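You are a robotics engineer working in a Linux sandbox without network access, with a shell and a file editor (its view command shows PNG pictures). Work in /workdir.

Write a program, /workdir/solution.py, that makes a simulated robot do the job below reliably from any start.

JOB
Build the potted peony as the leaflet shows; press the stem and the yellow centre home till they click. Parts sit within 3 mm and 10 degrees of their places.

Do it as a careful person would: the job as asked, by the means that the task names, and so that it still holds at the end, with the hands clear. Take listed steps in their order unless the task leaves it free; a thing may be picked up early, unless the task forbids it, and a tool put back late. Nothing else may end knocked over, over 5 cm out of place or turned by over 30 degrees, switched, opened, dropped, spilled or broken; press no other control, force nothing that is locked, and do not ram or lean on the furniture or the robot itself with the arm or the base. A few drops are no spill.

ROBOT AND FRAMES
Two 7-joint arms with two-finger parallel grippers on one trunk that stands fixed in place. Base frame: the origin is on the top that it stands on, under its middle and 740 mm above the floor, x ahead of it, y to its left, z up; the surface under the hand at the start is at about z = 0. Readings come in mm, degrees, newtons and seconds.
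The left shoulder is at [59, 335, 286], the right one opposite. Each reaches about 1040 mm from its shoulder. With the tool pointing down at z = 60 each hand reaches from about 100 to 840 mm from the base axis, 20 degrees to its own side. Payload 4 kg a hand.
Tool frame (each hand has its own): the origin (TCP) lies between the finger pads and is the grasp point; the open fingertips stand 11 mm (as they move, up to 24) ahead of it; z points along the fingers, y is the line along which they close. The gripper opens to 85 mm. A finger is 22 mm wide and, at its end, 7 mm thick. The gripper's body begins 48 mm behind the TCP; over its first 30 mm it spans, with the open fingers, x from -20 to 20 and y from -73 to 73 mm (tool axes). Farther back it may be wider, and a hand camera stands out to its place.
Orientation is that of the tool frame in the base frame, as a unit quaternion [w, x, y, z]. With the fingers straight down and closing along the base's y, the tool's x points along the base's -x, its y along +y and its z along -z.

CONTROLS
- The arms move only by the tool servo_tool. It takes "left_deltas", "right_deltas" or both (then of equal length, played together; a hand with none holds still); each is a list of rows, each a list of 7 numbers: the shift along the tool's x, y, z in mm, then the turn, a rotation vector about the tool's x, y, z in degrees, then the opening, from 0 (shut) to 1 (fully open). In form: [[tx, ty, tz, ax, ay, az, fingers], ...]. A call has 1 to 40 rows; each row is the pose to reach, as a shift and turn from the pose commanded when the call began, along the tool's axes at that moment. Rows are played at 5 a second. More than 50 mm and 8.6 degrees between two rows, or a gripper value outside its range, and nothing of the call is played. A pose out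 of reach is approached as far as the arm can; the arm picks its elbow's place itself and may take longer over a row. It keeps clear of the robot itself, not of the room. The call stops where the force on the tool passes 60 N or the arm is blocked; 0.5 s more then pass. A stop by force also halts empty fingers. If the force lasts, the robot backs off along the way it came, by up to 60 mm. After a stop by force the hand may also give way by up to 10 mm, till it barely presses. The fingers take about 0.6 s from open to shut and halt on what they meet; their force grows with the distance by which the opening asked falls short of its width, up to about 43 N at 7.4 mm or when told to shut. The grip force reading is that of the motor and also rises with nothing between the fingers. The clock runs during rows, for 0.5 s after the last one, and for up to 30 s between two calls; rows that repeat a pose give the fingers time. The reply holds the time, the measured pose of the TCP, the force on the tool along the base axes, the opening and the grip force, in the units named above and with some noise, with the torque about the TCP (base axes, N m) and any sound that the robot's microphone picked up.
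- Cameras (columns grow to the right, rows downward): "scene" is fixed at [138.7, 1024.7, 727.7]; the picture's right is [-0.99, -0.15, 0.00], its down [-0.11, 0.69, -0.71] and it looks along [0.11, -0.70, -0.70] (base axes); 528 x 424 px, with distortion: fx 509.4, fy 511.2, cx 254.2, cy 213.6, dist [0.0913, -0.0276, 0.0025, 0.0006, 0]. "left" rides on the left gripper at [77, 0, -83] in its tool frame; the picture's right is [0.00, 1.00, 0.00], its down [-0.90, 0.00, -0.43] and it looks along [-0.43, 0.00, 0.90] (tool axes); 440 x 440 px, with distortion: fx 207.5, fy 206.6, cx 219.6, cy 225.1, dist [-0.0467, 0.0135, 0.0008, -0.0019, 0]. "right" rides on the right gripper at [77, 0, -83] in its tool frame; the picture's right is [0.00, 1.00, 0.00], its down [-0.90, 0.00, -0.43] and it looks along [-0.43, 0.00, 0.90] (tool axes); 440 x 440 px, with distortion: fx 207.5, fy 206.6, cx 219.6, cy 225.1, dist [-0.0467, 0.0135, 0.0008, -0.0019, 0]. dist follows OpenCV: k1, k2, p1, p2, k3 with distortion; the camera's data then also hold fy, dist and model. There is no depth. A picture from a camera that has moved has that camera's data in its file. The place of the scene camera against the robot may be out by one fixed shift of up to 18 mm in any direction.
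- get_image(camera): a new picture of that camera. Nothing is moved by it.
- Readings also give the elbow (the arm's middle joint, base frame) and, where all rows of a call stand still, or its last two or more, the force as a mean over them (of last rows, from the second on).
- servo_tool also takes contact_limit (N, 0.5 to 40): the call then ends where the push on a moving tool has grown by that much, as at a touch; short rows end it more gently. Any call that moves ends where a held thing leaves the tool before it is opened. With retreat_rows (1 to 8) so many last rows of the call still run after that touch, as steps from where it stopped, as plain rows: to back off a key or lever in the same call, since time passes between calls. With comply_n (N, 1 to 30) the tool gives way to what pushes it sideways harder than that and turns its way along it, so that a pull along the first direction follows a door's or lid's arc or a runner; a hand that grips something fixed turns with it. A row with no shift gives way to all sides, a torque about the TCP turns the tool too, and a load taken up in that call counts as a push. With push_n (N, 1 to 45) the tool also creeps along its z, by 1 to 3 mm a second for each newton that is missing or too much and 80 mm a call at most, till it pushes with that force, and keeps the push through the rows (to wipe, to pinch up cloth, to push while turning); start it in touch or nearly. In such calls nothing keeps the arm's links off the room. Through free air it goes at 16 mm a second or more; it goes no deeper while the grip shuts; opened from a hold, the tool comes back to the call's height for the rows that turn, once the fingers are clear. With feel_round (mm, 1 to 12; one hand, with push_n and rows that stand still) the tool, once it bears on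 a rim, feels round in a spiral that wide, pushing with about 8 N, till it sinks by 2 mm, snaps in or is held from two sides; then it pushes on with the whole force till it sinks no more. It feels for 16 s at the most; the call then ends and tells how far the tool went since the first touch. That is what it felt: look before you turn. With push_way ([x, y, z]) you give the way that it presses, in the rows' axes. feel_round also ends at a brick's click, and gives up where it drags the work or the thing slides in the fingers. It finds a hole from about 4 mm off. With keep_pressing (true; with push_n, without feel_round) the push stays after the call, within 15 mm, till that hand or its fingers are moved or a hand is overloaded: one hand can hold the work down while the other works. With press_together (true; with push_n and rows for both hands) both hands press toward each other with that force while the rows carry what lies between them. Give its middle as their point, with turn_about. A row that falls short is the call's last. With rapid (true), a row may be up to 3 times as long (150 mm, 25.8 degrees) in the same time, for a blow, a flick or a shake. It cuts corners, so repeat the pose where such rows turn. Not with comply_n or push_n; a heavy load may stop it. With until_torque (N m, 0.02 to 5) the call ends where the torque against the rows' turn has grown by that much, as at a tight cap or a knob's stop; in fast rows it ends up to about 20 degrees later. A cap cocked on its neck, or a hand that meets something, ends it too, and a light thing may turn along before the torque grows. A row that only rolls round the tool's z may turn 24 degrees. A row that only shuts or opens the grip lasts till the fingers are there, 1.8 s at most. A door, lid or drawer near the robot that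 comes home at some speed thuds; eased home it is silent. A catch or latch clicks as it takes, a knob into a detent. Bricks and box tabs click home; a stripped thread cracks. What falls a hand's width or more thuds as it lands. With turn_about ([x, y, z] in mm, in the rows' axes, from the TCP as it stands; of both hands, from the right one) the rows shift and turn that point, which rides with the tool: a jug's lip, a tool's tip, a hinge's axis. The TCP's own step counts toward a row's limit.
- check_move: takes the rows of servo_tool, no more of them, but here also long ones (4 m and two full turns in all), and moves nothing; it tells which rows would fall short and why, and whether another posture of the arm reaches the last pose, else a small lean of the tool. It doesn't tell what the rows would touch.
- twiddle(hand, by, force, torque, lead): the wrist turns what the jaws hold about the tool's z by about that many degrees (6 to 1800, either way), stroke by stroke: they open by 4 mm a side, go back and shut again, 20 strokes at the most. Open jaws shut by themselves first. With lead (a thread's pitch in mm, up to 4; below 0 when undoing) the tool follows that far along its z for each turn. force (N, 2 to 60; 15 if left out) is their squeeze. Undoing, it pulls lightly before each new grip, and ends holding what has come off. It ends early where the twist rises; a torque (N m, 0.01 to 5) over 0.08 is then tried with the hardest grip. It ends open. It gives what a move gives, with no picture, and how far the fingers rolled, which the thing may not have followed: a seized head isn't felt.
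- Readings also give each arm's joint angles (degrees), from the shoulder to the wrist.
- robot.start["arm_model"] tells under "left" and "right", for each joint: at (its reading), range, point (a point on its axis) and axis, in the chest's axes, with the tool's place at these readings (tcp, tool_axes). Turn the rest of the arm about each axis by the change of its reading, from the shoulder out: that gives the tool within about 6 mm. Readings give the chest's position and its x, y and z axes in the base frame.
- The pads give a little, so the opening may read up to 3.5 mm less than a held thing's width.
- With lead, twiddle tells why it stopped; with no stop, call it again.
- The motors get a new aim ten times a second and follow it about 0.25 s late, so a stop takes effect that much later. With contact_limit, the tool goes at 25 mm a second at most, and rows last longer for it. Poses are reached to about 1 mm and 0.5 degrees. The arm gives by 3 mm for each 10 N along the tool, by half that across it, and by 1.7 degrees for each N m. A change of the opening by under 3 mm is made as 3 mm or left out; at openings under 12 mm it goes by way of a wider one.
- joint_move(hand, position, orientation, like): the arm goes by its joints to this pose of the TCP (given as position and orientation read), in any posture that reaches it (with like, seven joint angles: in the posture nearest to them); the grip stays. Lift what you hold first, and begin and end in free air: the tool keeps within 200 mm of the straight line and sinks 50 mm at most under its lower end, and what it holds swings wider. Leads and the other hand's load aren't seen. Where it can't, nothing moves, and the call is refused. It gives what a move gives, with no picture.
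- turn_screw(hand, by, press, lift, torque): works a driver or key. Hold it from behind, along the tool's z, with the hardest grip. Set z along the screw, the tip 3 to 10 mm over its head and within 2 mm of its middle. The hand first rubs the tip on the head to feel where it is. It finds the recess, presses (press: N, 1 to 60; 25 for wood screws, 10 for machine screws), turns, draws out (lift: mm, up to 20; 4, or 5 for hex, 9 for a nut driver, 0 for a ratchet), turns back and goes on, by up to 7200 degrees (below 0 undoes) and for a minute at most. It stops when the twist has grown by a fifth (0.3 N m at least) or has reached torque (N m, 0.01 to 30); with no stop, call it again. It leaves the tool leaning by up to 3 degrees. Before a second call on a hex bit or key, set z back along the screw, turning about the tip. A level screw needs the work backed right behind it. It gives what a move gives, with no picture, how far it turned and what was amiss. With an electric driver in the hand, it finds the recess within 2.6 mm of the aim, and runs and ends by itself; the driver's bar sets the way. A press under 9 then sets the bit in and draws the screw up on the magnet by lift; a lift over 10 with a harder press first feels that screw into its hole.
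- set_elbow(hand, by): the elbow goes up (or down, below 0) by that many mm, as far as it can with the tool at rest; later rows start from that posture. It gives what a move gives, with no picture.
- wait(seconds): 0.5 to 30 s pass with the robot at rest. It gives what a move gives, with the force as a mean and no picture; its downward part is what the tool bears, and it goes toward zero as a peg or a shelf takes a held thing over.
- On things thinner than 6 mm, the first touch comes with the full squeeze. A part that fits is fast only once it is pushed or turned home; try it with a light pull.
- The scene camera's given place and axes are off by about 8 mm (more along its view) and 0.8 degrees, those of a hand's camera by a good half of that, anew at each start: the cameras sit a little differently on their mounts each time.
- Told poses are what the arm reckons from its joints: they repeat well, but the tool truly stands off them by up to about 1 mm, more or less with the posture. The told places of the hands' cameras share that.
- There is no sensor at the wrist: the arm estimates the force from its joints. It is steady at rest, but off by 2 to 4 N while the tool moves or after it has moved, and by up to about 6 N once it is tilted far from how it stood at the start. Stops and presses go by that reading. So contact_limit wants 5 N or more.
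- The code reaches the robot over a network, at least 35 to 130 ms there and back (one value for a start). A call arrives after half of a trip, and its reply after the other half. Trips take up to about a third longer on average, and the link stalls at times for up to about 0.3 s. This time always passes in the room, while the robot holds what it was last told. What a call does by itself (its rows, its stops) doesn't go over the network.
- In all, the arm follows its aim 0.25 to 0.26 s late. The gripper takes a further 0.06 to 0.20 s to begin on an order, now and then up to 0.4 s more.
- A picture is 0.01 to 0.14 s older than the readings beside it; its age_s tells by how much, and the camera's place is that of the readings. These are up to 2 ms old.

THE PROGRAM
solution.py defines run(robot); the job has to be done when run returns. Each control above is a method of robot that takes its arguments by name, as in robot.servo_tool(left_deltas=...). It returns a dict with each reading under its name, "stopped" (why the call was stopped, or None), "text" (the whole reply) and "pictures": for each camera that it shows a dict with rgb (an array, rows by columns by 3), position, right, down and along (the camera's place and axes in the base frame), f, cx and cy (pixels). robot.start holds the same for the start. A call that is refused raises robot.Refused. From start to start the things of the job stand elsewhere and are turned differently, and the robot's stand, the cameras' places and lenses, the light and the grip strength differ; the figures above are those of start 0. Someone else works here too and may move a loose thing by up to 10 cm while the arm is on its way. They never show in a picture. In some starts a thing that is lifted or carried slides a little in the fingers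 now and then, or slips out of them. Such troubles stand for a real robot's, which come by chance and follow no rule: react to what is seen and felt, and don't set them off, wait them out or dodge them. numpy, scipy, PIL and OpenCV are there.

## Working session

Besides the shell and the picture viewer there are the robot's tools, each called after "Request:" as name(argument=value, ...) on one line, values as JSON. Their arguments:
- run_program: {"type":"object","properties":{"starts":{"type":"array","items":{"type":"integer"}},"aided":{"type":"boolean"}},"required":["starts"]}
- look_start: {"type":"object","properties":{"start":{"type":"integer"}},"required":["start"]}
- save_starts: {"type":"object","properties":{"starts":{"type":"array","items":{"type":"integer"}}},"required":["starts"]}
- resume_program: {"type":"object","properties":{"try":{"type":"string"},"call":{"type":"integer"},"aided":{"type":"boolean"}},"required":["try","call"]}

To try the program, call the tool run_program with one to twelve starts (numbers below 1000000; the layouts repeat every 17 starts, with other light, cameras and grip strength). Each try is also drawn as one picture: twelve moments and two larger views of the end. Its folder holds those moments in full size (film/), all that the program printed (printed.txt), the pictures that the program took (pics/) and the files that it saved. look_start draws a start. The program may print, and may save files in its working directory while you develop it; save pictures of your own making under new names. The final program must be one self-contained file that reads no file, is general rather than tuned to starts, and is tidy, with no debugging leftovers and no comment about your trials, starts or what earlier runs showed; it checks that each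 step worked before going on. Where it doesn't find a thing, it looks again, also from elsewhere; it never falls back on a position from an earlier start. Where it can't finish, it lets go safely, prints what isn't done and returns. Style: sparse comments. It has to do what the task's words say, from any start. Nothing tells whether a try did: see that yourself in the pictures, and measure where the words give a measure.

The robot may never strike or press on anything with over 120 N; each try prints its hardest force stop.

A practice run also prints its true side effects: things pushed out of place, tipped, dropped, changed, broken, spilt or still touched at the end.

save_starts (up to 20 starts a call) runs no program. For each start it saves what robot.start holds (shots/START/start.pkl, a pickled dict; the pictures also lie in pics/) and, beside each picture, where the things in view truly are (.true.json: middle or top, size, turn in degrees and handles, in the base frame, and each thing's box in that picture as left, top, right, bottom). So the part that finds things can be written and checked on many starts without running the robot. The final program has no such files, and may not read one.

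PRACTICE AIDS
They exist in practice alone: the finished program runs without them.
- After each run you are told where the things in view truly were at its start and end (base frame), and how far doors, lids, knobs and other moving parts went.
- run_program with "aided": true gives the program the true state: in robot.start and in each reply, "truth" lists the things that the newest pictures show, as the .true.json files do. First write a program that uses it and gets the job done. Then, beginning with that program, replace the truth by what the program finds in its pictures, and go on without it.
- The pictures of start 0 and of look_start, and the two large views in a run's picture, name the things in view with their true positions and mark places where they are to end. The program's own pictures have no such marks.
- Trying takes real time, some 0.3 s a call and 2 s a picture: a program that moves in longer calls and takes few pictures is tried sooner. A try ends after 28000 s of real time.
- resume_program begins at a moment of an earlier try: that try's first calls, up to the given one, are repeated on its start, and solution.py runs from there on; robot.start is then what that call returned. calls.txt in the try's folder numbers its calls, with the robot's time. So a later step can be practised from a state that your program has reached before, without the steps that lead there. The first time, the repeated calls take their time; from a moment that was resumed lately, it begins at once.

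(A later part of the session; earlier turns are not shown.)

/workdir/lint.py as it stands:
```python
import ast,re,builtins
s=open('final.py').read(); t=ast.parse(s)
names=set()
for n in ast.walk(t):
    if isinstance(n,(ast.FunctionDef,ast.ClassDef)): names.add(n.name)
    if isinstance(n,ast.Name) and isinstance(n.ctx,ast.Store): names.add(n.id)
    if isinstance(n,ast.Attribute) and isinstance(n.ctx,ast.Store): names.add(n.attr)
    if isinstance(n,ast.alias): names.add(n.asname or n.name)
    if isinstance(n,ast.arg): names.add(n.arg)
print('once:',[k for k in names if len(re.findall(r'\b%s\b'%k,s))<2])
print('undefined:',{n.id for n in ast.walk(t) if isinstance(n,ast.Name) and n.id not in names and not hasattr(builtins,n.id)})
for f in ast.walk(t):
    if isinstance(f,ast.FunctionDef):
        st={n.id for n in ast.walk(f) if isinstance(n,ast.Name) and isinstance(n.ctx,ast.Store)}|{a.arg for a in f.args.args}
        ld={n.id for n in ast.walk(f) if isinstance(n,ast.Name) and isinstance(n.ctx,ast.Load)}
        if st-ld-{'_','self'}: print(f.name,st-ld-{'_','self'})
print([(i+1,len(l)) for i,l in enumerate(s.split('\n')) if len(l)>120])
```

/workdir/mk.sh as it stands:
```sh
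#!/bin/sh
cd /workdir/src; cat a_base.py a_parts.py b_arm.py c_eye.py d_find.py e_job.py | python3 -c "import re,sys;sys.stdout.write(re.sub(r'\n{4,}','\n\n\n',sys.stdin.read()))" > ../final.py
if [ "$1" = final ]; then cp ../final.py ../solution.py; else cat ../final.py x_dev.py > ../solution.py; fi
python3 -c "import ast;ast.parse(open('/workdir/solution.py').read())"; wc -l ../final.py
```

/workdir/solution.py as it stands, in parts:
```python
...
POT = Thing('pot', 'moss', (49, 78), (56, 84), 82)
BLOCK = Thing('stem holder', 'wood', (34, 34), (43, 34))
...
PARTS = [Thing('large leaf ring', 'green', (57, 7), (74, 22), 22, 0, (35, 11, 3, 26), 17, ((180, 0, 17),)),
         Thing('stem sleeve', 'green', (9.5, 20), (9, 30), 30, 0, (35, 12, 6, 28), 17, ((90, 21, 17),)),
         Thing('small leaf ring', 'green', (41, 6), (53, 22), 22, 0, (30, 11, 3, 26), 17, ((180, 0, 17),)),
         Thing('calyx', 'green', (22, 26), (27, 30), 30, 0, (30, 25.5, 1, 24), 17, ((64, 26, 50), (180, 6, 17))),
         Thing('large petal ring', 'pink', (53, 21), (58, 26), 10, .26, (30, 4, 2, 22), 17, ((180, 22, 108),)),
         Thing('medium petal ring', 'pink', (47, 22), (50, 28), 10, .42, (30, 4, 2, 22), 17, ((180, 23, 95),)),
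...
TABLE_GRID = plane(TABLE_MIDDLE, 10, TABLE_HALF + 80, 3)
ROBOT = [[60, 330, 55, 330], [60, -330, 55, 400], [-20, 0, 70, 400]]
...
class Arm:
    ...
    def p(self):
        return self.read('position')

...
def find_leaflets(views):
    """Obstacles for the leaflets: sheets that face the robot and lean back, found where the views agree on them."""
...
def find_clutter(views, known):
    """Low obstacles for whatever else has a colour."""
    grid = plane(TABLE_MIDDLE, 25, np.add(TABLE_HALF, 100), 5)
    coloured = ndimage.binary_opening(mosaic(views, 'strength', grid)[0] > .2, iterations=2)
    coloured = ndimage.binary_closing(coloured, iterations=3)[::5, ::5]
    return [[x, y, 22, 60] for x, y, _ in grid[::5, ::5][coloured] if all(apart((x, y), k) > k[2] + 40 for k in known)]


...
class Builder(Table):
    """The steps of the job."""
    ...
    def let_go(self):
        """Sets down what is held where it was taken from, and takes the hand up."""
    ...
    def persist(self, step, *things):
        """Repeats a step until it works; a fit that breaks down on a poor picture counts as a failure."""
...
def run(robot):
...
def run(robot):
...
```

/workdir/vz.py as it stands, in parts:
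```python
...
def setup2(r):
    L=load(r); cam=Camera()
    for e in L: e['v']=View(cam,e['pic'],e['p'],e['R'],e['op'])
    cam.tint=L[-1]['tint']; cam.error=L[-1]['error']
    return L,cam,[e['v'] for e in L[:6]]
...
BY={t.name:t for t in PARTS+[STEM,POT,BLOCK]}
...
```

```bash
cd /workdir; ./mk.sh; python3 lint.py; rm -rf runs/012* runs/013* runs/014* runs/015*
```

```text
1501 ../final.py
once: []
undefined: {'refusal', 'trouble'}
[(527, 121), (733, 126), (808, 129), (886, 122), (923, 124), (1003, 124), (1100, 126), (1105, 125), (1167, 123), (1175, 130), (1341, 122), (1381, 121), (1434, 126), (1501, 124)]
```

Request:
run_program(starts=[208,217,219,221,222,223,224,225], aided=true)

```text
start 208: the program ran to its end; ended at 451 s after 371 calls; force stops 0; side effects: none; picture: runs/030_start208/film.png
truly, at the start (base frame, mm): mossy clay pot middle [340.0, 199.0, 41.0], turned -91.0 degrees; large leaf ring middle [441.0, 616.0, 11.0], turned -173.0 degrees; green stem sleeve middle [193.0, 484.0, 15.0], turned -36.0 degrees; small leaf ring middle [183.0, 56.0, 11.0], turned 73.0 degrees; green calyx middle [294.0, 493.0, 15.0], turned 81.0 degrees; large petal ring middle [526.0, 66.0, 13.0], turned 77.0 degrees; medium petal ring middle [280.0, 372.0, 14.0], turned 51.0 degrees; small petal ring middle [280.0, 612.0, 14.0], turned -50.0 degrees; tiny petal ring middle [162.0, 602.0, 12.0], turned 25.0 degrees; flower stem middle [498.0, 398.0, 104.0], turned -83.0 degrees; yellow flower centre middle [399.0, 403.0, 13.0], turned 3.0 degrees; drilled block middle [498.0, 398.0, 17.0], turned -83.0 degrees; red berry cluster middle [428.0, -97.0, 26.0], turned 58.0 degrees; teal succulent middle [350.0, -97.0, 25.0], turned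 -16.0 degrees; peony leaflet middle [644.0, 370.0, 133.0], turned -90.0 degrees; teal succulent middle [272.0, -97.0, 25.0], turned -90.0 degrees
truly, at the end (base frame, mm): mossy clay pot middle [341.0, 200.0, 41.0], turned -91.0 degrees; large leaf ring middle [341.0, 200.0, 105.0], turned -172.0 degrees; green stem sleeve middle [341.0, 200.0, 131.0], turned -129.0 degrees; small leaf ring middle [340.0, 203.0, 157.0], turned 110.0 degrees; green calyx middle [341.0, 200.0, 183.0], turned 23.0 degrees; large petal ring middle [343.0, 200.0, 211.0], turned 21.0 degrees; medium petal ring middle [341.0, 200.0, 222.0], turned 22.0 degrees; small petal ring middle [341.0, 199.0, 232.0], turned -131.0 degrees; tiny petal ring middle [341.0, 199.0, 240.0], turned -62.0 degrees; yellow flower centre middle [341.0, 200.0, 253.0], turned -75.0 degrees; drilled board middle [350.0, -645.0, 9.0], turned -90.0 degrees; drilled block middle [497.0, 398.0, 17.0], turned -83.0 degrees; wreath ring middle [385.0, -391.0, 13.0], turned -90.0 degrees
Again: the small leaf ring is not between the fingers
Again: the small leaf ring is not where it was
The peony is built.

start 217: the program ran to its end; ended at 513 s after 400 calls; force stops 0; side effects: none; picture: runs/030_start217/film.png
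truly, at the start (base frame, mm): mossy clay pot middle [360.0, 351.0, 41.0], turned 106.0 degrees; large leaf ring middle [434.0, 638.0, 11.0], turned -78.0 degrees; green stem sleeve middle [217.0, 341.0, 15.0], turned -101.0 degrees; small leaf ring middle [117.0, 97.0, 11.0], turned 78.0 degrees; green calyx middle [471.0, 389.0, 15.0], turned 2.0 degrees; large petal ring middle [496.0, 53.0, 13.0], turned -127.0 degrees; medium petal ring middle [318.0, 201.0, 14.0], turned 156.0 degrees; small petal ring middle [153.0, 544.0, 14.0], turned -167.0 degrees; tiny petal ring middle [498.0, 296.0, 12.0], turned -92.0 degrees; flower stem middle [379.0, 491.0, 104.0], turned -106.0 degrees; yellow flower centre middle [278.0, 474.0, 13.0], turned -90.0 degrees; drilled block middle [379.0, 491.0, 17.0], turned -106.0 degrees; teal succulent middle [350.0, -97.0, 25.0], turned -16.0 degrees; red berry cluster middle [428.0, -97.0, 26.0], turned 58.0 degrees; peony leaflet middle [645.0, 398.0, 133.0], turned -91.0 degrees; teal succulent middle [272.0, -97.0, 25.0], turned -90.0 degrees
truly, at the end (base frame, mm): mossy clay pot middle [359.0, 355.0, 41.0], turned 106.0 degrees; large leaf ring middle [359.0, 355.0, 105.0], turned -41.0 degrees; green stem sleeve middle [359.0, 355.0, 131.0], turned -118.0 degrees; small leaf ring middle [355.0, 355.0, 157.0], turned -179.0 degrees; green calyx middle [359.0, 355.0, 183.0], turned 6.0 degrees; large petal ring middle [359.0, 357.0, 211.0], turned 96.0 degrees; medium petal ring middle [359.0, 355.0, 222.0], turned -108.0 degrees; small petal ring middle [359.0, 355.0, 232.0], turned 140.0 degrees; tiny petal ring middle [358.0, 356.0, 240.0], turned 103.0 degrees; yellow flower centre middle [359.0, 355.0, 253.0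], turned -138.0 degrees; drilled board middle [350.0, -645.0, 9.0], turned -90.0 degrees; drilled block middle [378.0, 491.0, 17.0], turned -106.0 degrees; peony leaflet middle [645.0, 398.0, 133.0], turned -91.0 degrees; wreath ring middle [385.0, -391.0, 13.0], turned -90.0 degrees
Again: stopped in row 5 (left hand): the held thing left the tool; the commanded pose is now the measured one
The peony is built.

start 219: the program ran to its end; ended at 461 s after 354 calls; force stops 0; side effects: none; picture: runs/030_start219/film.png
truly, at the start (base frame, mm): mossy clay pot middle [263.0, 247.0, 41.0], turned 89.0 degrees; large leaf ring middle [439.0, 416.0, 11.0], turned 179.0 degrees; green stem sleeve middle [416.0, 307.0, 15.0], turned 7.0 degrees; small leaf ring middle [254.0, -3.0, 11.0], turned 21.0 degrees; green calyx middle [155.0, 358.0, 15.0], turned -13.0 degrees; large petal ring middle [380.0, -164.0, 13.0], turned 73.0 degrees; medium petal ring middle [443.0, -12.0, 14.0], turned 160.0 degrees; small petal ring middle [283.0, 380.0, 14.0], turned 67.0 degrees; tiny petal ring middle [127.0, 163.0, 12.0], turned 163.0 degrees; flower stem middle [427.0, 195.0, 104.0], turned -106.0 degrees; yellow flower centre middle [395.0, 116.0, 13.0], turned 67.0 degrees; peony leaflet middle [644.0, 170.0, 133.0], turned -90.0 degrees; drilled block middle [427.0, 195.0, 17.0], turned -106.0 degrees; red berry cluster middle [428.0, -297.0, 26.0], turned 58.0 degrees
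truly, at the end (base frame, mm): mossy clay pot middle [264.0, 247.0, 41.0], turned 89.0 degrees; large leaf ring middle [264.0, 247.0, 105.0], turned -177.0 degrees; green stem sleeve middle [264.0, 247.0, 131.0], turned -5.0 degrees; small leaf ring middle [265.0, 251.0, 157.0], turned 68.0 degrees; large petal ring middle [264.0, 249.0, 211.0], turned 112.0 degrees; medium petal ring middle [264.0, 247.0, 222.0], turned -101.0 degrees; small petal ring middle [264.0, 247.0, 232.0], turned 71.0 degrees; tiny petal ring middle [263.0, 246.0, 240.0], turned -79.0 degrees; yellow flower centre middle [264.0, 247.0, 253.0], turned -172.0 degrees; wreath ring middle [385.0, -591.0, 13.0], turned -90.0 degrees; drilled block middle [427.0, 195.0, 17.0], turned -106.0 degrees; pine cone middle [272.0, -373.0, 30.0], turned -53.0 degrees; cream rose middle [350.0, -373.0, 26.0], turned 21.0 degrees
The peony is built.

start 221: the program ran to its end; ended at 467 s after 349 calls; force stops 0; side effects: none; picture: runs/030_start221/film.png
truly, at the start (base frame, mm): mossy clay pot middle [349.0, 380.0, 41.0], turned -93.0 degrees; large leaf ring middle [403.0, 634.0, 11.0], turned -87.0 degrees; green stem sleeve middle [224.0, 341.0, 15.0], turned 153.0 degrees; small leaf ring middle [197.0, 136.0, 11.0], turned 89.0 degrees; green calyx middle [161.0, 355.0, 15.0], turned 33.0 degrees; large petal ring middle [565.0, 92.0, 13.0], turned 142.0 degrees; medium petal ring middle [378.0, 214.0, 14.0], turned -3.0 degrees; small petal ring middle [90.0, 595.0, 14.0], turned -110.0 degrees; tiny petal ring middle [177.0, 454.0, 12.0], turned -169.0 degrees; flower stem middle [417.0, 503.0, 104.0], turned -103.0 degrees; yellow flower centre middle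 [250.0, 263.0, 13.0], turned 38.0 degrees; drilled block middle [417.0, 503.0, 17.0], turned -103.0 degrees; peony leaflet middle [613.0, 424.0, 133.0], turned -91.0 degrees; teal succulent middle [350.0, -97.0, 25.0], turned -16.0 degrees; red berry cluster middle [428.0, -97.0, 26.0], turned 58.0 degrees; teal succulent middle [272.0, -97.0, 25.0], turned -90.0 degrees
truly, at the end (base frame, mm): mossy clay pot middle [348.0, 380.0, 41.0], turned -93.0 degrees; large leaf ring middle [348.0, 381.0, 105.0], turned -167.0 degrees; green stem sleeve middle [348.0, 381.0, 131.0], turned -49.0 degrees; small leaf ring middle [345.0, 382.0, 157.0], turned 163.0 degrees; green calyx middle [348.0, 381.0, 183.0], turned 60.0 degrees; large petal ring middle [348.0, 383.0, 211.0], turned 101.0 degrees; medium petal ring middle [348.0, 381.0, 222.0], turned 101.0 degrees; small petal ring middle [348.0, 380.0, 232.0], turned -177.0 degrees; tiny petal ring middle [347.0, 380.0, 240.0], turned 161.0 degrees; yellow flower centre middle [348.0, 380.0, 253.0], turned 172.0 degrees; drilled board middle [350.0, -645.0, 9.0], turned -90.0 degrees; drilled block middle [417.0, 503.0, 17.0], turned -103.0 degrees; peony leaflet middle [613.0, 424.0, 133.0], turned -91.0 degrees; wreath ring middle [385.0, -391.0, 13.0], turned -90.0 degrees
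The peony is built.

start 222: the program ran to its end; ended at 435 s after 343 calls; force stops 0; side effects: none; picture: runs/030_start222/film.png
truly, at the start (base frame, mm): mossy clay pot middle [342.0, 220.0, 41.0], turned -91.0 degrees; large leaf ring middle [486.0, 529.0, 11.0], turned 82.0 degrees; green stem sleeve middle [460.0, 226.0, 15.0], turned 14.0 degrees; small leaf ring middle [227.0, -122.0, 11.0], turned -103.0 degrees; green calyx middle [434.0, 394.0, 15.0], turned -175.0 degrees; large petal ring middle [395.0, -60.0, 13.0], turned 109.0 degrees; medium petal ring middle [223.0, 22.0, 14.0], turned 160.0 degrees; small petal ring middle [323.0, 466.0, 14.0], turned -84.0 degrees; tiny petal ring middle [95.0, 180.0, 12.0], turned 117.0 degrees; flower stem middle [309.0, 369.0, 104.0], turned -81.0 degrees; yellow flower centre middle [435.0, 295.0, 13.0], turned -74.0 degrees; drilled block middle [309.0, 369.0, 17.0], turned -81.0 degrees; peony leaflet middle [594.0, 220.0, 133.0], turned -90.0 degrees; red berry cluster middle [378.0, -247.0, 26.0], turned 58.0 degrees; teal succulent middle [300.0, -247.0, 25.0], turned -16.0 degrees
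truly, at the end (base frame, mm): mossy clay pot middle [342.0, 220.0, 41.0], turned -91.0 degrees; large leaf ring middle [342.0, 220.0, 105.0], turned 68.0 degrees; small leaf ring middle [343.0, 217.0, 157.0], turned -64.0 degrees; large petal ring middle [340.0, 221.0, 211.0], turned 162.0 degrees; medium petal ring middle [342.0, 220.0, 222.0], turned -156.0 degrees; small petal ring middle [342.0, 220.0, 232.0], turned -64.0 degrees; tiny petal ring middle [341.0, 220.0, 240.0], turned -159.0 degrees; yellow flower centre middle [342.0, 220.0, 253.0], turned -115.0 degrees; wreath ring middle [335.0, -541.0, 13.0], turned -90.0 degrees; peony leaflet middle [594.0, 220.0, 133.0], turned -90.0 degrees; drilled block middle [310.0, 369.0, 17.0], turned -81.0 degrees; drilled board middle [300.0, -795.0, 9.0], turned -90.0 degrees; pine cone middle [222.0, -323.0, 30.0], turned -53.0 degrees; cream rose middle [300.0, -323.0, 26.0], turned 21.0 degrees
The peony is built.

start 223: the program ran to its end; ended at 456 s after 358 calls; force stops 0; side effects: none; picture: runs/030_start223/film.png
truly, at the start (base frame, mm): mossy clay pot middle [345.0, 384.0, 41.0], turned -97.0 degrees; large leaf ring middle [322.0, 660.0, 11.0], turned 90.0 degrees; green stem sleeve middle [584.0, 110.0, 15.0], turned -154.0 degrees; small leaf ring middle [255.0, 25.0, 11.0], turned 119.0 degrees; green calyx middle [256.0, 278.0, 15.0], turned -12.0 degrees; large petal ring middle [466.0, 242.0, 13.0], turned 1.0 degrees; medium petal ring middle [477.0, 369.0, 14.0], turned 4.0 degrees; small petal ring middle [159.0, 432.0, 14.0], turned 91.0 degrees; tiny petal ring middle [157.0, 569.0, 12.0], turned -50.0 degrees; flower stem middle [268.0, 521.0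, 104.0], turned -106.0 degrees; yellow flower centre middle [131.0, 238.0, 13.0], turned -87.0 degrees; teal succulent middle [350.0, -97.0, 25.0], turned -16.0 degrees; red berry cluster middle [428.0, -97.0, 26.0], turned 58.0 degrees; teal succulent middle [272.0, -97.0, 25.0], turned -90.0 degrees; drilled board middle [350.0, -135.0, 9.0], turned -90.0 degrees; cream rose middle [350.0, -173.0, 26.0], turned 21.0 degrees
truly, at the end (base frame, mm): mossy clay pot middle [345.0, 385.0, 41.0], turned -97.0 degrees; large leaf ring middle [345.0, 385.0, 105.0], turned 160.0 degrees; green stem sleeve middle [345.0, 385.0, 131.0], turned 12.0 degrees; small leaf ring middle [341.0, 385.0, 157.0], turned -179.0 degrees; green calyx middle [345.0, 384.0, 183.0], turned 146.0 degrees; large petal ring middle [343.0, 385.0, 211.0], turned 169.0 degrees; medium petal ring middle [345.0, 385.0, 222.0], turned 163.0 degrees; small petal ring middle [345.0, 384.0, 232.0], turned 106.0 degrees; tiny petal ring middle [344.0, 384.0, 240.0], turned -97.0 degrees; yellow flower centre middle [345.0, 385.0, 253.0], turned 45.0 degrees; drilled board middle [350.0, -645.0, 9.0], turned -90.0 degrees; drilled block middle [268.0, 521.0, 17.0], turned -106.0 degrees; peony leaflet middle [644.0, 370.0, 133.0], turned -90.0 degrees; wreath ring middle [385.0, -391.0, 13.0], turned -90.0 degrees
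The peony is built.

start 224: the program ran to its end; ended at 471 s after 367 calls; force stops 0; side effects: none; picture: runs/030_start224/film.png
truly, at the start (base frame, mm): mossy clay pot middle [330.0, 380.0, 41.0], turned -92.0 degrees; large leaf ring middle [421.0, 630.0, 11.0], turned -89.0 degrees; green stem sleeve middle [479.0, 343.0, 15.0], turned 44.0 degrees; small leaf ring middle [158.0, 90.0, 11.0], turned 114.0 degrees; green calyx middle [299.0, 621.0, 15.0], turned -33.0 degrees; large petal ring middle [504.0, 48.0, 13.0], turned -11.0 degrees; medium petal ring middle [377.0, 214.0, 14.0], turned 59.0 degrees; small petal ring middle [210.0, 463.0, 14.0], turned 102.0 degrees; tiny petal ring middle [209.0, 346.0, 12.0], turned 59.0 degrees; flower stem middle [382.0, 491.0, 104.0], turned -112.0 degrees; yellow flower centre middle [119.0, 272.0, 13.0], turned -15.0 degrees; teal succulent middle [350.0, -97.0, 25.0], turned -16.0 degrees; red berry cluster middle [428.0, -97.0, 26.0], turned 58.0 degrees; teal succulent middle [272.0, -97.0, 25.0], turned -90.0 degrees; drilled block middle [382.0, 491.0, 17.0], turned -112.0 degrees; drilled board middle [350.0, -135.0, 9.0], turned -90.0 degrees
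truly, at the end (base frame, mm): mossy clay pot middle [329.0, 380.0, 41.0], turned -92.0 degrees; large leaf ring middle [330.0, 380.0, 105.0], turned 50.0 degrees; green stem sleeve middle [329.0, 380.0, 131.0], turned -139.0 degrees; small leaf ring middle [326.0, 379.0, 157.0], turned -159.0 degrees; green calyx middle [330.0, 380.0, 183.0], turned -85.0 degrees; large petal ring middle [328.0, 380.0, 211.0], turned -143.0 degrees; medium petal ring middle [330.0, 380.0, 222.0], turned 113.0 degrees; small petal ring middle [330.0, 380.0, 232.0], turned 78.0 degrees; tiny petal ring middle [329.0, 379.0, 240.0], turned -120.0 degrees; yellow flower centre middle [329.0, 380.0, 253.0], turned 104.0 degrees; drilled block middle [382.0, 491.0, 17.0], turned -112.0 degrees; drilled board middle [350.0, -645.0, 9.0], turned -90.0 degrees; peony leaflet middle [632.0, 409.0, 133.0], turned -90.0 degrees; wreath ring middle [385.0, -391.0, 13.0], turned -90.0 degrees
Again: the tiny petal ring has moved or does not stand upright
The peony is built.

start 225: the program ran to its end; ended at 493 s after 391 calls; force stops 0; side effects: none; picture: runs/030_start225/film.png
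truly, at the start (base frame, mm): mossy clay pot middle [340.0, 199.0, 41.0], turned -91.0 degrees; large leaf ring middle [441.0, 616.0, 11.0], turned -173.0 degrees; green stem sleeve middle [193.0, 484.0, 15.0], turned -36.0 degrees; small leaf ring middle [183.0, 56.0, 11.0], turned 73.0 degrees; green calyx middle [294.0, 493.0, 15.0], turned 81.0 degrees; large petal ring middle [526.0, 66.0, 13.0], turned 77.0 degrees; medium petal ring middle [280.0, 372.0, 14.0], turned 51.0 degrees; small petal ring middle [280.0, 612.0, 14.0], turned -50.0 degrees; tiny petal ring middle [162.0, 602.0, 12.0], turned 25.0 degrees; flower stem middle [498.0, 398.0, 104.0], turned -83.0 degrees; yellow flower centre middle [399.0, 403.0, 13.0], turned 3.0 degrees; teal succulent middle [350.0, -97.0, 25.0], turned -16.0 degrees; red berry cluster middle [428.0, -97.0, 26.0], turned 58.0 degrees; teal succulent middle [272.0, -97.0, 25.0], turned -90.0 degrees; drilled board middle [350.0, -135.0, 9.0], turned -90.0 degrees; cream rose middle [350.0, -173.0, 26.0], turned 21.0 degrees
truly, at the end (base frame, mm): mossy clay pot middle [340.0, 200.0, 41.0], turned -91.0 degrees; large leaf ring middle [340.0, 200.0, 105.0], turned -172.0 degrees; green stem sleeve middle [340.0, 200.0, 131.0], turned -127.0 degrees; small leaf ring middle [338.0, 203.0, 157.0], turned 125.0 degrees; green calyx middle [340.0, 199.0, 183.0], turned 27.0 degrees; large petal ring middle [341.0, 199.0, 211.0], turned 19.0 degrees; medium petal ring middle [340.0, 200.0, 222.0], turned 23.0 degrees; small petal ring middle [340.0, 200.0, 232.0], turned -109.0 degrees; tiny petal ring middle [340.0, 198.0, 240.0], turned -60.0 degrees; yellow flower centre middle [340.0, 200.0, 253.0], turned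 -66.0 degrees; drilled board middle [350.0, -645.0, 9.0], turned -90.0 degrees; drilled block middle [498.0, 398.0, 17.0], turned -83.0 degrees; wreath ring middle [385.0, -391.0, 13.0], turned -90.0 degrees
Again: the medium petal ring is not where it was
Again: stopped in row 6 (left hand): the held thing left the tool; the commanded pose is now the measured one
The peony is built.
```

```bash
cd /workdir; cat > mkres.py <<'E'
from vz import *
import sys,subprocess
r,n=sys.argv[1],int(sys.argv[2])
L,cam,S=setup2(r); P=L[20]['places']; lf=find_leaflets(S)
last=[e for e in L if e['built']==n][0]['places']
known=lf+[[*p,*BY[k].size] for k,p in P.items()]
h=f'''
def _build(self):
    B={{t.name:t for t in PARTS+[POT,BLOCK]}}
    self.camera.error=np.array({cam.error.tolist()}); self.camera.tint=np.array({cam.tint.tolist()})
    self.leaflets={np.round(lf).tolist()}; self.clutter={np.round(find_clutter(S,known+ROBOT)).tolist()}
    self.spots=[np.array(p) for p in {[p.round(1).tolist() for p in P.values()]}]
    self.places={{B[k]:np.array(p) for k,p in { {k:p.tolist() for k,p in last.items()} }.items()}}
    self.arm.wall=min(r[0]+177 for r in self.leaflets); self.arm.asked=self.arm.opening
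    self.background={{c:np.zeros(TABLE_GRID.shape[:2],bool) for c in ('green','pink','yellow')}}
    self.planted,self.built,self.dropped=True,PARTS[:{n}],True
    self.let_go()
    for thing in PARTS[{n}:]: self.persist(self.mount,thing)
    if 'snap' not in self.arm.heard: self.persist(self.press_centre)
Builder.build=_build
'''
subprocess.run('./mk.sh'); open('solution.py','a').write(h)
E
python3 mkres.py 029_start208 8; awk '$2>407 && $2<416 || $2>604 && $2<612' runs/029_start208/calls.txt
```

```text
1501 ../final.py
323 407.8 s servo_tool
324 409.1 s servo_tool
325 410.5 s servo_tool
326 412.2 s servo_tool
327 414.3 s servo_tool
328 414.4 s get_image
497 605.3 s servo_tool
498 606.6 s servo_tool
499 608.0 s servo_tool
500 610.1 s servo_tool
```

```bash
cd /workdir; ls; ls runs | tail -20; wc -l solution.py final.py; tail -60 solution.py
```

```text
dump.py
dump2.py
e1.py
e2.py
e3.py
e4.py
e5.py
ed.py
err.pkl
final.py
kin.py
lay.pkl
lay.py
ld.py
lib0.py
lib1.py
lint.py
mk.sh
mkres.py
mont.py
pics
runs
shots
solution.py
src
src_v1
src_v2
start0
stat1.py
t.py
t_hold.py
trk.py
v
vz.py
w1.py
w10.py
w11.py
w12.py
w13.py
w14.py
w15.py
w16.py
w17.py
w18.py
w19.py
w2.py
w20.py
w21.py
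w22.py
w23.py
w24.py
w25.py
w26.py
w27.py
w3.py
w4.py
w5.py
w6.py
w7.py
w8.py
w9.py
028_start235
028_start244
028_start251
028_start252
029_start204
029_start205
029_start207
029_start208
029_start211
029_start214
029_start215
029_start216
030_start208
030_start217
030_start219
030_start221
030_start222
030_start223
030_start224
030_start225
  1578 solution.py
  1501 final.py
  3079 total
        f = sys._getframe(1); tag = f.f_code.co_name + '/' + f.f_back.f_code.co_name
        pics.append(dict(tag=tag, pic=pic, p=self.arm.p, R=self.arm.R, op=self.arm.opening, truth=r.get('truth'), T=dict(T), t=S['t'], error=self.camera.error.copy(), tint=self.camera.tint, built=len(self.built), places={k.name: v for k, v in self.places.items()}))
        return View(self.camera, pic, self.arm.p, self.arm.R, self.arm.opening)
    Builder.look = look2
    def note2(self, r):
        S['t'] = r['t']; h = [l for l in r['text'].split('\n') if l.startswith('heard')]
        if 'short' in r['text'] or 'reach' in r['text']: log('  ??', [l[:150] for l in r['text'].split('\n') if 'short' in l or 'reach' in l])
        if r['stopped'] and 'changed by as much' not in r['stopped'] or h: log('  !!', r[self.hand + '_position'], r[self.hand + '_opening'], (r['stopped'] or '')[:110], h)
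        return note(self, r)
    Arm.note = note2
    def wrapm(cls, name, show):
        f = getattr(cls, name)
        def g(self, *a, **k):
            r = f(self, *a, **k); show(self, r, *a, **k); return r
        setattr(cls, name, g)
    def ch(self, h, poses, o, op, pref):
        P = poses(h)
        if sys._getframe(2).f_code.co_name != 'set_down': log('  heading rel %d room %d clear %d' % (h - bearing(poses(0)[0][0] - self.arm.shoulder), min(self.arm.posture(*x)[1] for x in P), min(self.arm.clearance(*x, o, op) for x in P)))
    wrapm(Builder, 'choose', ch)
    wrapm(Builder, 'prepare', lambda s, r: log('prepared', s.camera.error, {k.name[:11]: v.round().tolist() for k, v in s.places.items()}, len(s.leaflets), len(s.clutter), s.arm.wall))
    wrapm(Builder, 'pick', lambda s, r, t: log('picked', t.name, s.places[t], 'w', r.width, 'tilt %.0f' % r.tilt, 'foot', r.foot, 'pic', len(pics)))
    wrapm(Builder, 'aim', lambda s, r, h: log('  stem', s.places[POT], 'pic', len(pics)))
    wrapm(Builder, 'aim_stem', lambda s, r, *a: log('  socket', r, 'pic', len(pics)))
    wrapm(Builder, 'thread', lambda s, r, h: log('  threaded', r))
    wrapm(Builder, 'is_mounted', lambda s, r, h: log('  mounted', r))
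    wrapm(Builder, 'stack_height', lambda s, r: log('  stack', r))
    wrapm(Builder, 'examine', lambda s, r, t, p: log('  examine', t.name, p, r and (r.place, round(r.toward), round(r.slant)), 'pic', len(pics), [(x['centre'], x['tilt']) for x in T.values() if x['name'] == TN.get(t.name, t.name)]))
    wrapm(Builder, 'grip_fallen', lambda s, r, t: log('  gripped at %.0f to %.0f op %.1f' % (tilt_of(s.arm.R), r[0], s.arm.opening)))
    wrapm(Builder, 'set_down', lambda s, r, *a: log('  set down', r))
    wrapm(Arm, 'grip', lambda s, r, o: s.p[2] < 200 and not -5 < tilt_of(s.R) < 36 and log('  grip', round(o), s.opening, s.polar(s.p, s.R).round(), s.read('joint angles').round()))
    robot.T = T
    jm = robot.joint_move
    def jm2(**k):
        log('  joint_move', np.array(k['like']), np.array(k['position'])); r = jm(**k); log('   ->', r['left_joint angles']); return r
    robot.joint_move = jm2
    se = robot.set_elbow
    def se2(**k):
        a = sys._getframe(1).f_locals['self']; b = (a.read('joint angles'), a.read('elbow')[2], a.p); t0 = S['t']; r = se(**k)
        log('  set_elbow %.0f' % k['by'], b[0].round(), '->', np.round(r[a.hand + '_joint angles']), 'rise %.0f shift %.1f dt %.1f' % (r[a.hand + '_elbow'][2] - b[1], np.linalg.norm(r[a.hand + '_position'] - b[2]), r['t'] - t0)); return r
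    robot.set_elbow = se2
    wrapm(Hold, 'follow', lambda s, r, v: log('  follow %.2f' % r, s.slide))
    wrapm(Arm, 'feel', lambda s, r, p, *a, **k: log('  feel', r, 'short %.1f' % (s.p[2] - p[2]), 'z %.1f' % s.p[2], sys._getframe(2).f_code.co_name))
    wrapm(Arm, 'press', lambda s, r, *a: log('  press', r, s.p[2], s.read('wrist_force')))
    try: _run(robot)
    except Exception: print(traceback.format_exc())
    pickle.dump(pics, open('log.pkl', 'wb'))

def _build(self):
    B={t.name:t for t in PARTS+[POT,BLOCK]}
    self.camera.error=np.array([2.5123491025226463, 3.8599865730364162, -2.912909529432016, 0.019149645471793177, -0.3929432553785339, -0.0019110122699703442]); self.camera.tint=np.array([0.0945032462477684, -0.12932415306568146])
    self.leaflets=[[566.0, 161.0, 26.0, 30.0], [566.0, 192.0, 26.0, 30.0], [566.0, 222.0, 26.0, 30.0], [566.0, 253.0, 26.0, 30.0], [566.0, 284.0, 26.0, 30.0], [566.0, 315.0, 26.0, 30.0], [566.0, 345.0, 26.0, 30.0], [566.0, 376.0, 26.0, 30.0], [566.0, 407.0, 26.0, 30.0], [566.0, 437.0, 26.0, 30.0], [566.0, 468.0, 26.0, 30.0], [566.0, 499.0, 26.0, 30.0], [566.0, 530.0, 26.0, 30.0], [566.0, 560.0, 26.0, 30.0], [566.0, 591.0, 26.0, 30.0], [586.0, 161.0, 26.0, 70.0], [586.0, 192.0, 26.0, 70.0], [586.0, 222.0, 26.0, 70.0], [586.0, 253.0, 26.0, 70.0], [586.0, 284.0, 26.0, 70.0], [586.0, 315.0, 26.0, 70.0], [586.0, 345.0, 26.0, 70.0], [586.0, 376.0, 26.0, 70.0], [586.0, 407.0, 26.0, 70.0], [586.0, 437.0, 26.0, 70.0], [586.0, 468.0, 26.0, 70.0], [586.0, 499.0, 26.0, 70.0], [586.0, 530.0, 26.0, 70.0], [586.0, 560.0, 26.0, 70.0], [586.0, 591.0, 26.0, 70.0], [606.0, 161.0, 26.0, 110.0], [606.0, 192.0, 26.0, 110.0], [606.0, 222.0, 26.0, 110.0], [606.0, 253.0, 26.0, 110.0], [606.0, 284.0, 26.0, 110.0], [606.0, 315.0, 26.0, 110.0], [606.0, 345.0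, 26.0, 110.0], [606.0, 376.0, 26.0, 110.0], [606.0, 407.0, 26.0, 110.0], [606.0, 437.0, 26.0, 110.0], [606.0, 468.0, 26.0, 110.0], [606.0, 499.0, 26.0, 110.0], [606.0, 530.0, 26.0, 110.0], [606.0, 560.0, 26.0, 110.0], [606.0, 591.0, 26.0, 110.0], [626.0, 161.0, 26.0, 150.0], [626.0, 192.0, 26.0, 150.0], [626.0, 222.0, 26.0, 150.0], [626.0, 253.0, 26.0, 150.0], [626.0, 284.0, 26.0, 150.0], [626.0, 315.0, 26.0, 150.0], [626.0, 345.0, 26.0, 150.0], [626.0, 376.0, 26.0, 150.0], [626.0, 407.0, 26.0, 150.0], [626.0, 437.0, 26.0, 150.0], [626.0, 468.0, 26.0, 150.0], [626.0, 499.0, 26.0, 150.0], [626.0, 530.0, 26.0, 150.0], [626.0, 560.0, 26.0, 150.0], [626.0, 591.0, 26.0, 150.0], [646.0, 161.0, 26.0, 190.0], [646.0, 192.0, 26.0, 190.0], [646.0, 222.0, 26.0, 190.0], [646.0, 253.0, 26.0, 190.0], [646.0, 284.0, 26.0, 190.0], [646.0, 315.0, 26.0, 190.0], [646.0, 345.0, 26.0, 190.0], [646.0, 376.0, 26.0, 190.0], [646.0, 407.0, 26.0, 190.0], [646.0, 437.0, 26.0, 190.0], [646.0, 468.0, 26.0, 190.0], [646.0, 499.0, 26.0, 190.0], [646.0, 530.0, 26.0, 190.0], [646.0, 560.0, 26.0, 190.0], [646.0, 591.0, 26.0, 190.0], [666.0, 161.0, 26.0, 230.0], [666.0, 192.0, 26.0, 230.0], [666.0, 222.0, 26.0, 230.0], [666.0, 253.0, 26.0, 230.0], [666.0, 284.0, 26.0, 230.0], [666.0, 315.0, 26.0, 230.0], [666.0, 345.0, 26.0, 230.0], [666.0, 376.0, 26.0, 230.0], [666.0, 407.0, 26.0, 230.0], [666.0, 437.0, 26.0, 230.0], [666.0, 468.0, 26.0, 230.0], [666.0, 499.0, 26.0, 230.0], [666.0, 530.0, 26.0, 230.0], [666.0, 560.0, 26.0, 230.0], [666.0, 591.0, 26.0, 230.0], [686.0, 161.0, 26.0, 270.0], [686.0, 192.0, 26.0, 270.0], [686.0, 222.0, 26.0, 270.0], [686.0, 253.0, 26.0, 270.0], [686.0, 284.0, 26.0, 270.0], [686.0, 315.0, 26.0, 270.0], [686.0, 345.0, 26.0, 270.0], [686.0, 376.0, 26.0, 270.0], [686.0, 407.0, 26.0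, 270.0], [686.0, 437.0, 26.0, 270.0], [686.0, 468.0, 26.0, 270.0], [686.0, 499.0, 26.0, 270.0], [686.0, 530.0, 26.0, 270.0], [686.0, 560.0, 26.0, 270.0], [686.0, 591.0, 26.0, 270.0], [706.0, 161.0, 26.0, 275.0], [706.0, 192.0, 26.0, 275.0], [706.0, 222.0, 26.0, 275.0], [706.0, 253.0, 26.0, 275.0], [706.0, 284.0, 26.0, 275.0], [706.0, 315.0, 26.0, 275.0], [706.0, 345.0, 26.0, 275.0], [706.0, 376.0, 26.0, 275.0], [706.0, 407.0, 26.0, 275.0], [706.0, 437.0, 26.0, 275.0], [706.0, 468.0, 26.0, 275.0], [706.0, 499.0, 26.0, 275.0], [706.0, 530.0, 26.0, 275.0], [706.0, 560.0, 26.0, 275.0], [706.0, 591.0, 26.0, 275.0], [726.0, 161.0, 26.0, 275.0], [726.0, 192.0, 26.0, 275.0], [726.0, 222.0, 26.0, 275.0], [726.0, 253.0, 26.0, 275.0], [726.0, 284.0, 26.0, 275.0], [726.0, 315.0, 26.0, 275.0], [726.0, 345.0, 26.0, 275.0], [726.0, 376.0, 26.0, 275.0], [726.0, 407.0, 26.0, 275.0], [726.0, 437.0, 26.0, 275.0], [726.0, 468.0, 26.0, 275.0], [726.0, 499.0, 26.0, 275.0], [726.0, 530.0, 26.0, 275.0], [726.0, 560.0, 26.0, 275.0], [726.0, 591.0, 26.0, 275.0], [570.0, -395.0, 26.0, 30.0], [570.0, -364.0, 26.0, 30.0], [570.0, -334.0, 26.0, 30.0], [570.0, -303.0, 26.0, 30.0], [570.0, -272.0, 26.0, 30.0], [570.0, -241.0, 26.0, 30.0], [570.0, -211.0, 26.0, 30.0], [570.0, -180.0, 26.0, 30.0], [570.0, -149.0, 26.0, 30.0], [570.0, -119.0, 26.0, 30.0], [570.0, -88.0, 26.0, 30.0], [570.0, -57.0, 26.0, 30.0], [570.0, -26.0, 26.0, 30.0], [570.0, 4.0, 26.0, 30.0], [570.0, 35.0, 26.0, 30.0], [590.0, -395.0, 26.0, 70.0], [590.0, -364.0, 26.0, 70.0], [590.0, -334.0, 26.0, 70.0], [590.0, -303.0, 26.0, 70.0], [590.0, -272.0, 26.0, 70.0], [590.0, -241.0, 26.0, 70.0], [590.0, -211.0, 26.0, 70.0], [590.0, -180.0, 26.0, 70.0], [590.0, -149.0, 26.0, 70.0], [590.0, -119.0, 26.0, 70.0], [590.0, -88.0, 26.0, 70.0], [590.0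, -57.0, 26.0, 70.0], [590.0, -26.0, 26.0, 70.0], [590.0, 4.0, 26.0, 70.0], [590.0, 35.0, 26.0, 70.0], [610.0, -395.0, 26.0, 110.0], [610.0, -364.0, 26.0, 110.0], [610.0, -334.0, 26.0, 110.0], [610.0, -303.0, 26.0, 110.0], [610.0, -272.0, 26.0, 110.0], [610.0, -241.0, 26.0, 110.0], [610.0, -211.0, 26.0, 110.0], [610.0, -180.0, 26.0, 110.0], [610.0, -149.0, 26.0, 110.0], [610.0, -119.0, 26.0, 110.0], [610.0, -88.0, 26.0, 110.0], [610.0, -57.0, 26.0, 110.0], [610.0, -26.0, 26.0, 110.0], [610.0, 4.0, 26.0, 110.0], [610.0, 35.0, 26.0, 110.0], [630.0, -395.0, 26.0, 150.0], [630.0, -364.0, 26.0, 150.0], [630.0, -334.0, 26.0, 150.0], [630.0, -303.0, 26.0, 150.0], [630.0, -272.0, 26.0, 150.0], [630.0, -241.0, 26.0, 150.0], [630.0, -211.0, 26.0, 150.0], [630.0, -180.0, 26.0, 150.0], [630.0, -149.0, 26.0, 150.0], [630.0, -119.0, 26.0, 150.0], [630.0, -88.0, 26.0, 150.0], [630.0, -57.0, 26.0, 150.0], [630.0, -26.0, 26.0, 150.0], [630.0, 4.0, 26.0, 150.0], [630.0, 35.0, 26.0, 150.0], [650.0, -395.0, 26.0, 190.0], [650.0, -364.0, 26.0, 190.0], [650.0, -334.0, 26.0, 190.0], [650.0, -303.0, 26.0, 190.0], [650.0, -272.0, 26.0, 190.0], [650.0, -241.0, 26.0, 190.0], [650.0, -211.0, 26.0, 190.0], [650.0, -180.0, 26.0, 190.0], [650.0, -149.0, 26.0, 190.0], [650.0, -119.0, 26.0, 190.0], [650.0, -88.0, 26.0, 190.0], [650.0, -57.0, 26.0, 190.0], [650.0, -26.0, 26.0, 190.0], [650.0, 4.0, 26.0, 190.0], [650.0, 35.0, 26.0, 190.0], [670.0, -395.0, 26.0, 230.0], [670.0, -364.0, 26.0, 230.0], [670.0, -334.0, 26.0, 230.0], [670.0, -303.0, 26.0, 230.0], [670.0, -272.0, 26.0, 230.0], [670.0, -241.0, 26.0, 230.0], [670.0, -211.0, 26.0, 230.0], [670.0, -180.0, 26.0, 230.0], [670.0, -149.0, 26.0, 230.0], [670.0, -119.0, 26.0, 230.0], [670.0, -88.0, 26.0, 230.0], [670.0, -57.0, 26.0, 230.0], [670.0, -26.0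, 26.0, 230.0], [670.0, 4.0, 26.0, 230.0], [670.0, 35.0, 26.0, 230.0], [690.0, -395.0, 26.0, 270.0], [690.0, -364.0, 26.0, 270.0], [690.0, -334.0, 26.0, 270.0], [690.0, -303.0, 26.0, 270.0], [690.0, -272.0, 26.0, 270.0], [690.0, -241.0, 26.0, 270.0], [690.0, -211.0, 26.0, 270.0], [690.0, -180.0, 26.0, 270.0], [690.0, -149.0, 26.0, 270.0], [690.0, -119.0, 26.0, 270.0], [690.0, -88.0, 26.0, 270.0], [690.0, -57.0, 26.0, 270.0], [690.0, -26.0, 26.0, 270.0], [690.0, 4.0, 26.0, 270.0], [690.0, 35.0, 26.0, 270.0], [710.0, -395.0, 26.0, 275.0], [710.0, -364.0, 26.0, 275.0], [710.0, -334.0, 26.0, 275.0], [710.0, -303.0, 26.0, 275.0], [710.0, -272.0, 26.0, 275.0], [710.0, -241.0, 26.0, 275.0], [710.0, -211.0, 26.0, 275.0], [710.0, -180.0, 26.0, 275.0], [710.0, -149.0, 26.0, 275.0], [710.0, -119.0, 26.0, 275.0], [710.0, -88.0, 26.0, 275.0], [710.0, -57.0, 26.0, 275.0], [710.0, -26.0, 26.0, 275.0], [710.0, 4.0, 26.0, 275.0], [710.0, 35.0, 26.0, 275.0], [730.0, -395.0, 26.0, 275.0], [730.0, -364.0, 26.0, 275.0], [730.0, -334.0, 26.0, 275.0], [730.0, -303.0, 26.0, 275.0], [730.0, -272.0, 26.0, 275.0], [730.0, -241.0, 26.0, 275.0], [730.0, -211.0, 26.0, 275.0], [730.0, -180.0, 26.0, 275.0], [730.0, -149.0, 26.0, 275.0], [730.0, -119.0, 26.0, 275.0], [730.0, -88.0, 26.0, 275.0], [730.0, -57.0, 26.0, 275.0], [730.0, -26.0, 26.0, 275.0], [730.0, 4.0, 26.0, 275.0], [730.0, 35.0, 26.0, 275.0]]; self.clutter=[[265.0, -375.0, 22.0, 60.0], [290.0, -375.0, 22.0, 60.0], [440.0, -375.0, 22.0, 60.0], [465.0, -375.0, 22.0, 60.0], [490.0, -375.0, 22.0, 60.0], [265.0, -350.0, 22.0, 60.0], [290.0, -350.0, 22.0, 60.0], [440.0, -350.0, 22.0, 60.0], [465.0, -350.0, 22.0, 60.0], [490.0, -350.0, 22.0, 60.0], [265.0, -325.0, 22.0, 60.0], [290.0, -325.0, 22.0, 60.0], [315.0, -325.0, 22.0, 60.0], [415.0, -325.0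, 22.0, 60.0], [440.0, -325.0, 22.0, 60.0], [465.0, -325.0, 22.0, 60.0], [290.0, -300.0, 22.0, 60.0], [315.0, -300.0, 22.0, 60.0], [340.0, -300.0, 22.0, 60.0], [365.0, -300.0, 22.0, 60.0], [390.0, -300.0, 22.0, 60.0], [415.0, -300.0, 22.0, 60.0], [440.0, -300.0, 22.0, 60.0], [465.0, -300.0, 22.0, 60.0], [315.0, -275.0, 22.0, 60.0], [340.0, -275.0, 22.0, 60.0], [365.0, -275.0, 22.0, 60.0], [390.0, -275.0, 22.0, 60.0], [415.0, -275.0, 22.0, 60.0], [440.0, -275.0, 22.0, 60.0], [365.0, -250.0, 22.0, 60.0], [265.0, -175.0, 22.0, 60.0], [290.0, -175.0, 22.0, 60.0], [315.0, -175.0, 22.0, 60.0], [340.0, -175.0, 22.0, 60.0], [365.0, -175.0, 22.0, 60.0], [390.0, -175.0, 22.0, 60.0], [415.0, -175.0, 22.0, 60.0], [440.0, -175.0, 22.0, 60.0], [265.0, -150.0, 22.0, 60.0], [290.0, -150.0, 22.0, 60.0], [315.0, -150.0, 22.0, 60.0], [340.0, -150.0, 22.0, 60.0], [365.0, -150.0, 22.0, 60.0], [390.0, -150.0, 22.0, 60.0], [415.0, -150.0, 22.0, 60.0], [440.0, -150.0, 22.0, 60.0], [265.0, -125.0, 22.0, 60.0], [290.0, -125.0, 22.0, 60.0], [315.0, -125.0, 22.0, 60.0], [340.0, -125.0, 22.0, 60.0], [365.0, -125.0, 22.0, 60.0], [390.0, -125.0, 22.0, 60.0], [415.0, -125.0, 22.0, 60.0], [440.0, -125.0, 22.0, 60.0], [265.0, -100.0, 22.0, 60.0], [290.0, -100.0, 22.0, 60.0], [315.0, -100.0, 22.0, 60.0], [340.0, -100.0, 22.0, 60.0], [365.0, -100.0, 22.0, 60.0], [390.0, -100.0, 22.0, 60.0], [415.0, -100.0, 22.0, 60.0], [440.0, -100.0, 22.0, 60.0], [315.0, -75.0, 22.0, 60.0], [390.0, -75.0, 22.0, 60.0], [415.0, -75.0, 22.0, 60.0], [440.0, -75.0, 22.0, 60.0], [-60.0, 200.0, 22.0, 60.0], [-35.0, 200.0, 22.0, 60.0], [-60.0, 225.0, 22.0, 60.0], [-85.0, 300.0, 22.0, 60.0], [-60.0, 300.0, 22.0, 60.0], [-60.0, 325.0, 22.0, 60.0], [265.0, 750.0, 22.0, 60.0], [290.0, 750.0, 22.0, 60.0], [315.0, 750.0, 22.0, 60.0], [340.0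, 750.0, 22.0, 60.0], [365.0, 750.0, 22.0, 60.0], [390.0, 750.0, 22.0, 60.0], [415.0, 750.0, 22.0, 60.0], [440.0, 750.0, 22.0, 60.0], [465.0, 750.0, 22.0, 60.0], [265.0, 775.0, 22.0, 60.0], [290.0, 775.0, 22.0, 60.0], [315.0, 775.0, 22.0, 60.0], [340.0, 775.0, 22.0, 60.0], [365.0, 775.0, 22.0, 60.0], [390.0, 775.0, 22.0, 60.0], [415.0, 775.0, 22.0, 60.0], [440.0, 775.0, 22.0, 60.0], [465.0, 775.0, 22.0, 60.0], [490.0, 775.0, 22.0, 60.0], [265.0, 800.0, 22.0, 60.0], [290.0, 800.0, 22.0, 60.0], [315.0, 800.0, 22.0, 60.0], [340.0, 800.0, 22.0, 60.0], [365.0, 800.0, 22.0, 60.0], [390.0, 800.0, 22.0, 60.0], [415.0, 800.0, 22.0, 60.0], [440.0, 800.0, 22.0, 60.0], [465.0, 800.0, 22.0, 60.0], [490.0, 800.0, 22.0, 60.0], [265.0, 825.0, 22.0, 60.0], [290.0, 825.0, 22.0, 60.0], [315.0, 825.0, 22.0, 60.0], [340.0, 825.0, 22.0, 60.0], [365.0, 825.0, 22.0, 60.0], [390.0, 825.0, 22.0, 60.0], [415.0, 825.0, 22.0, 60.0], [440.0, 825.0, 22.0, 60.0], [465.0, 825.0, 22.0, 60.0], [490.0, 825.0, 22.0, 60.0], [265.0, 850.0, 22.0, 60.0], [290.0, 850.0, 22.0, 60.0], [315.0, 850.0, 22.0, 60.0], [340.0, 850.0, 22.0, 60.0], [365.0, 850.0, 22.0, 60.0], [390.0, 850.0, 22.0, 60.0], [415.0, 850.0, 22.0, 60.0], [440.0, 850.0, 22.0, 60.0], [465.0, 850.0, 22.0, 60.0]]
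    self.spots=[np.array(p) for p in [[340.0, 199.3], [498.2, 397.4], [524.9, 66.1], [293.2, 492.2], [279.2, 371.6], [279.0, 611.6], [160.5, 601.4], [192.3, 483.5], [182.3, 53.3], [400.0, 402.5], [441.9, 615.6]]]
    self.places={B[k]:np.array(p) for k,p in {'pot': [342.8342684800603, 199.3706829073062], 'stem holder': [498.19430920911503, 397.3780351178913], 'yellow centre': [395.3739041730743, 403.884340858932]}.items()}
    self.arm.wall=min(r[0]+177 for r in self.leaflets); self.arm.asked=self.arm.opening
    self.background={c:np.zeros(TABLE_GRID.shape[:2],bool) for c in ('green','pink','yellow')}
    self.planted,self.built,self.dropped=True,PARTS[:8],True
    self.let_go()
    for thing in PARTS[8:]: self.persist(self.mount,thing)
    if 'snap' not in self.arm.heard: self.persist(self.press_centre)
Builder.build=_build
```

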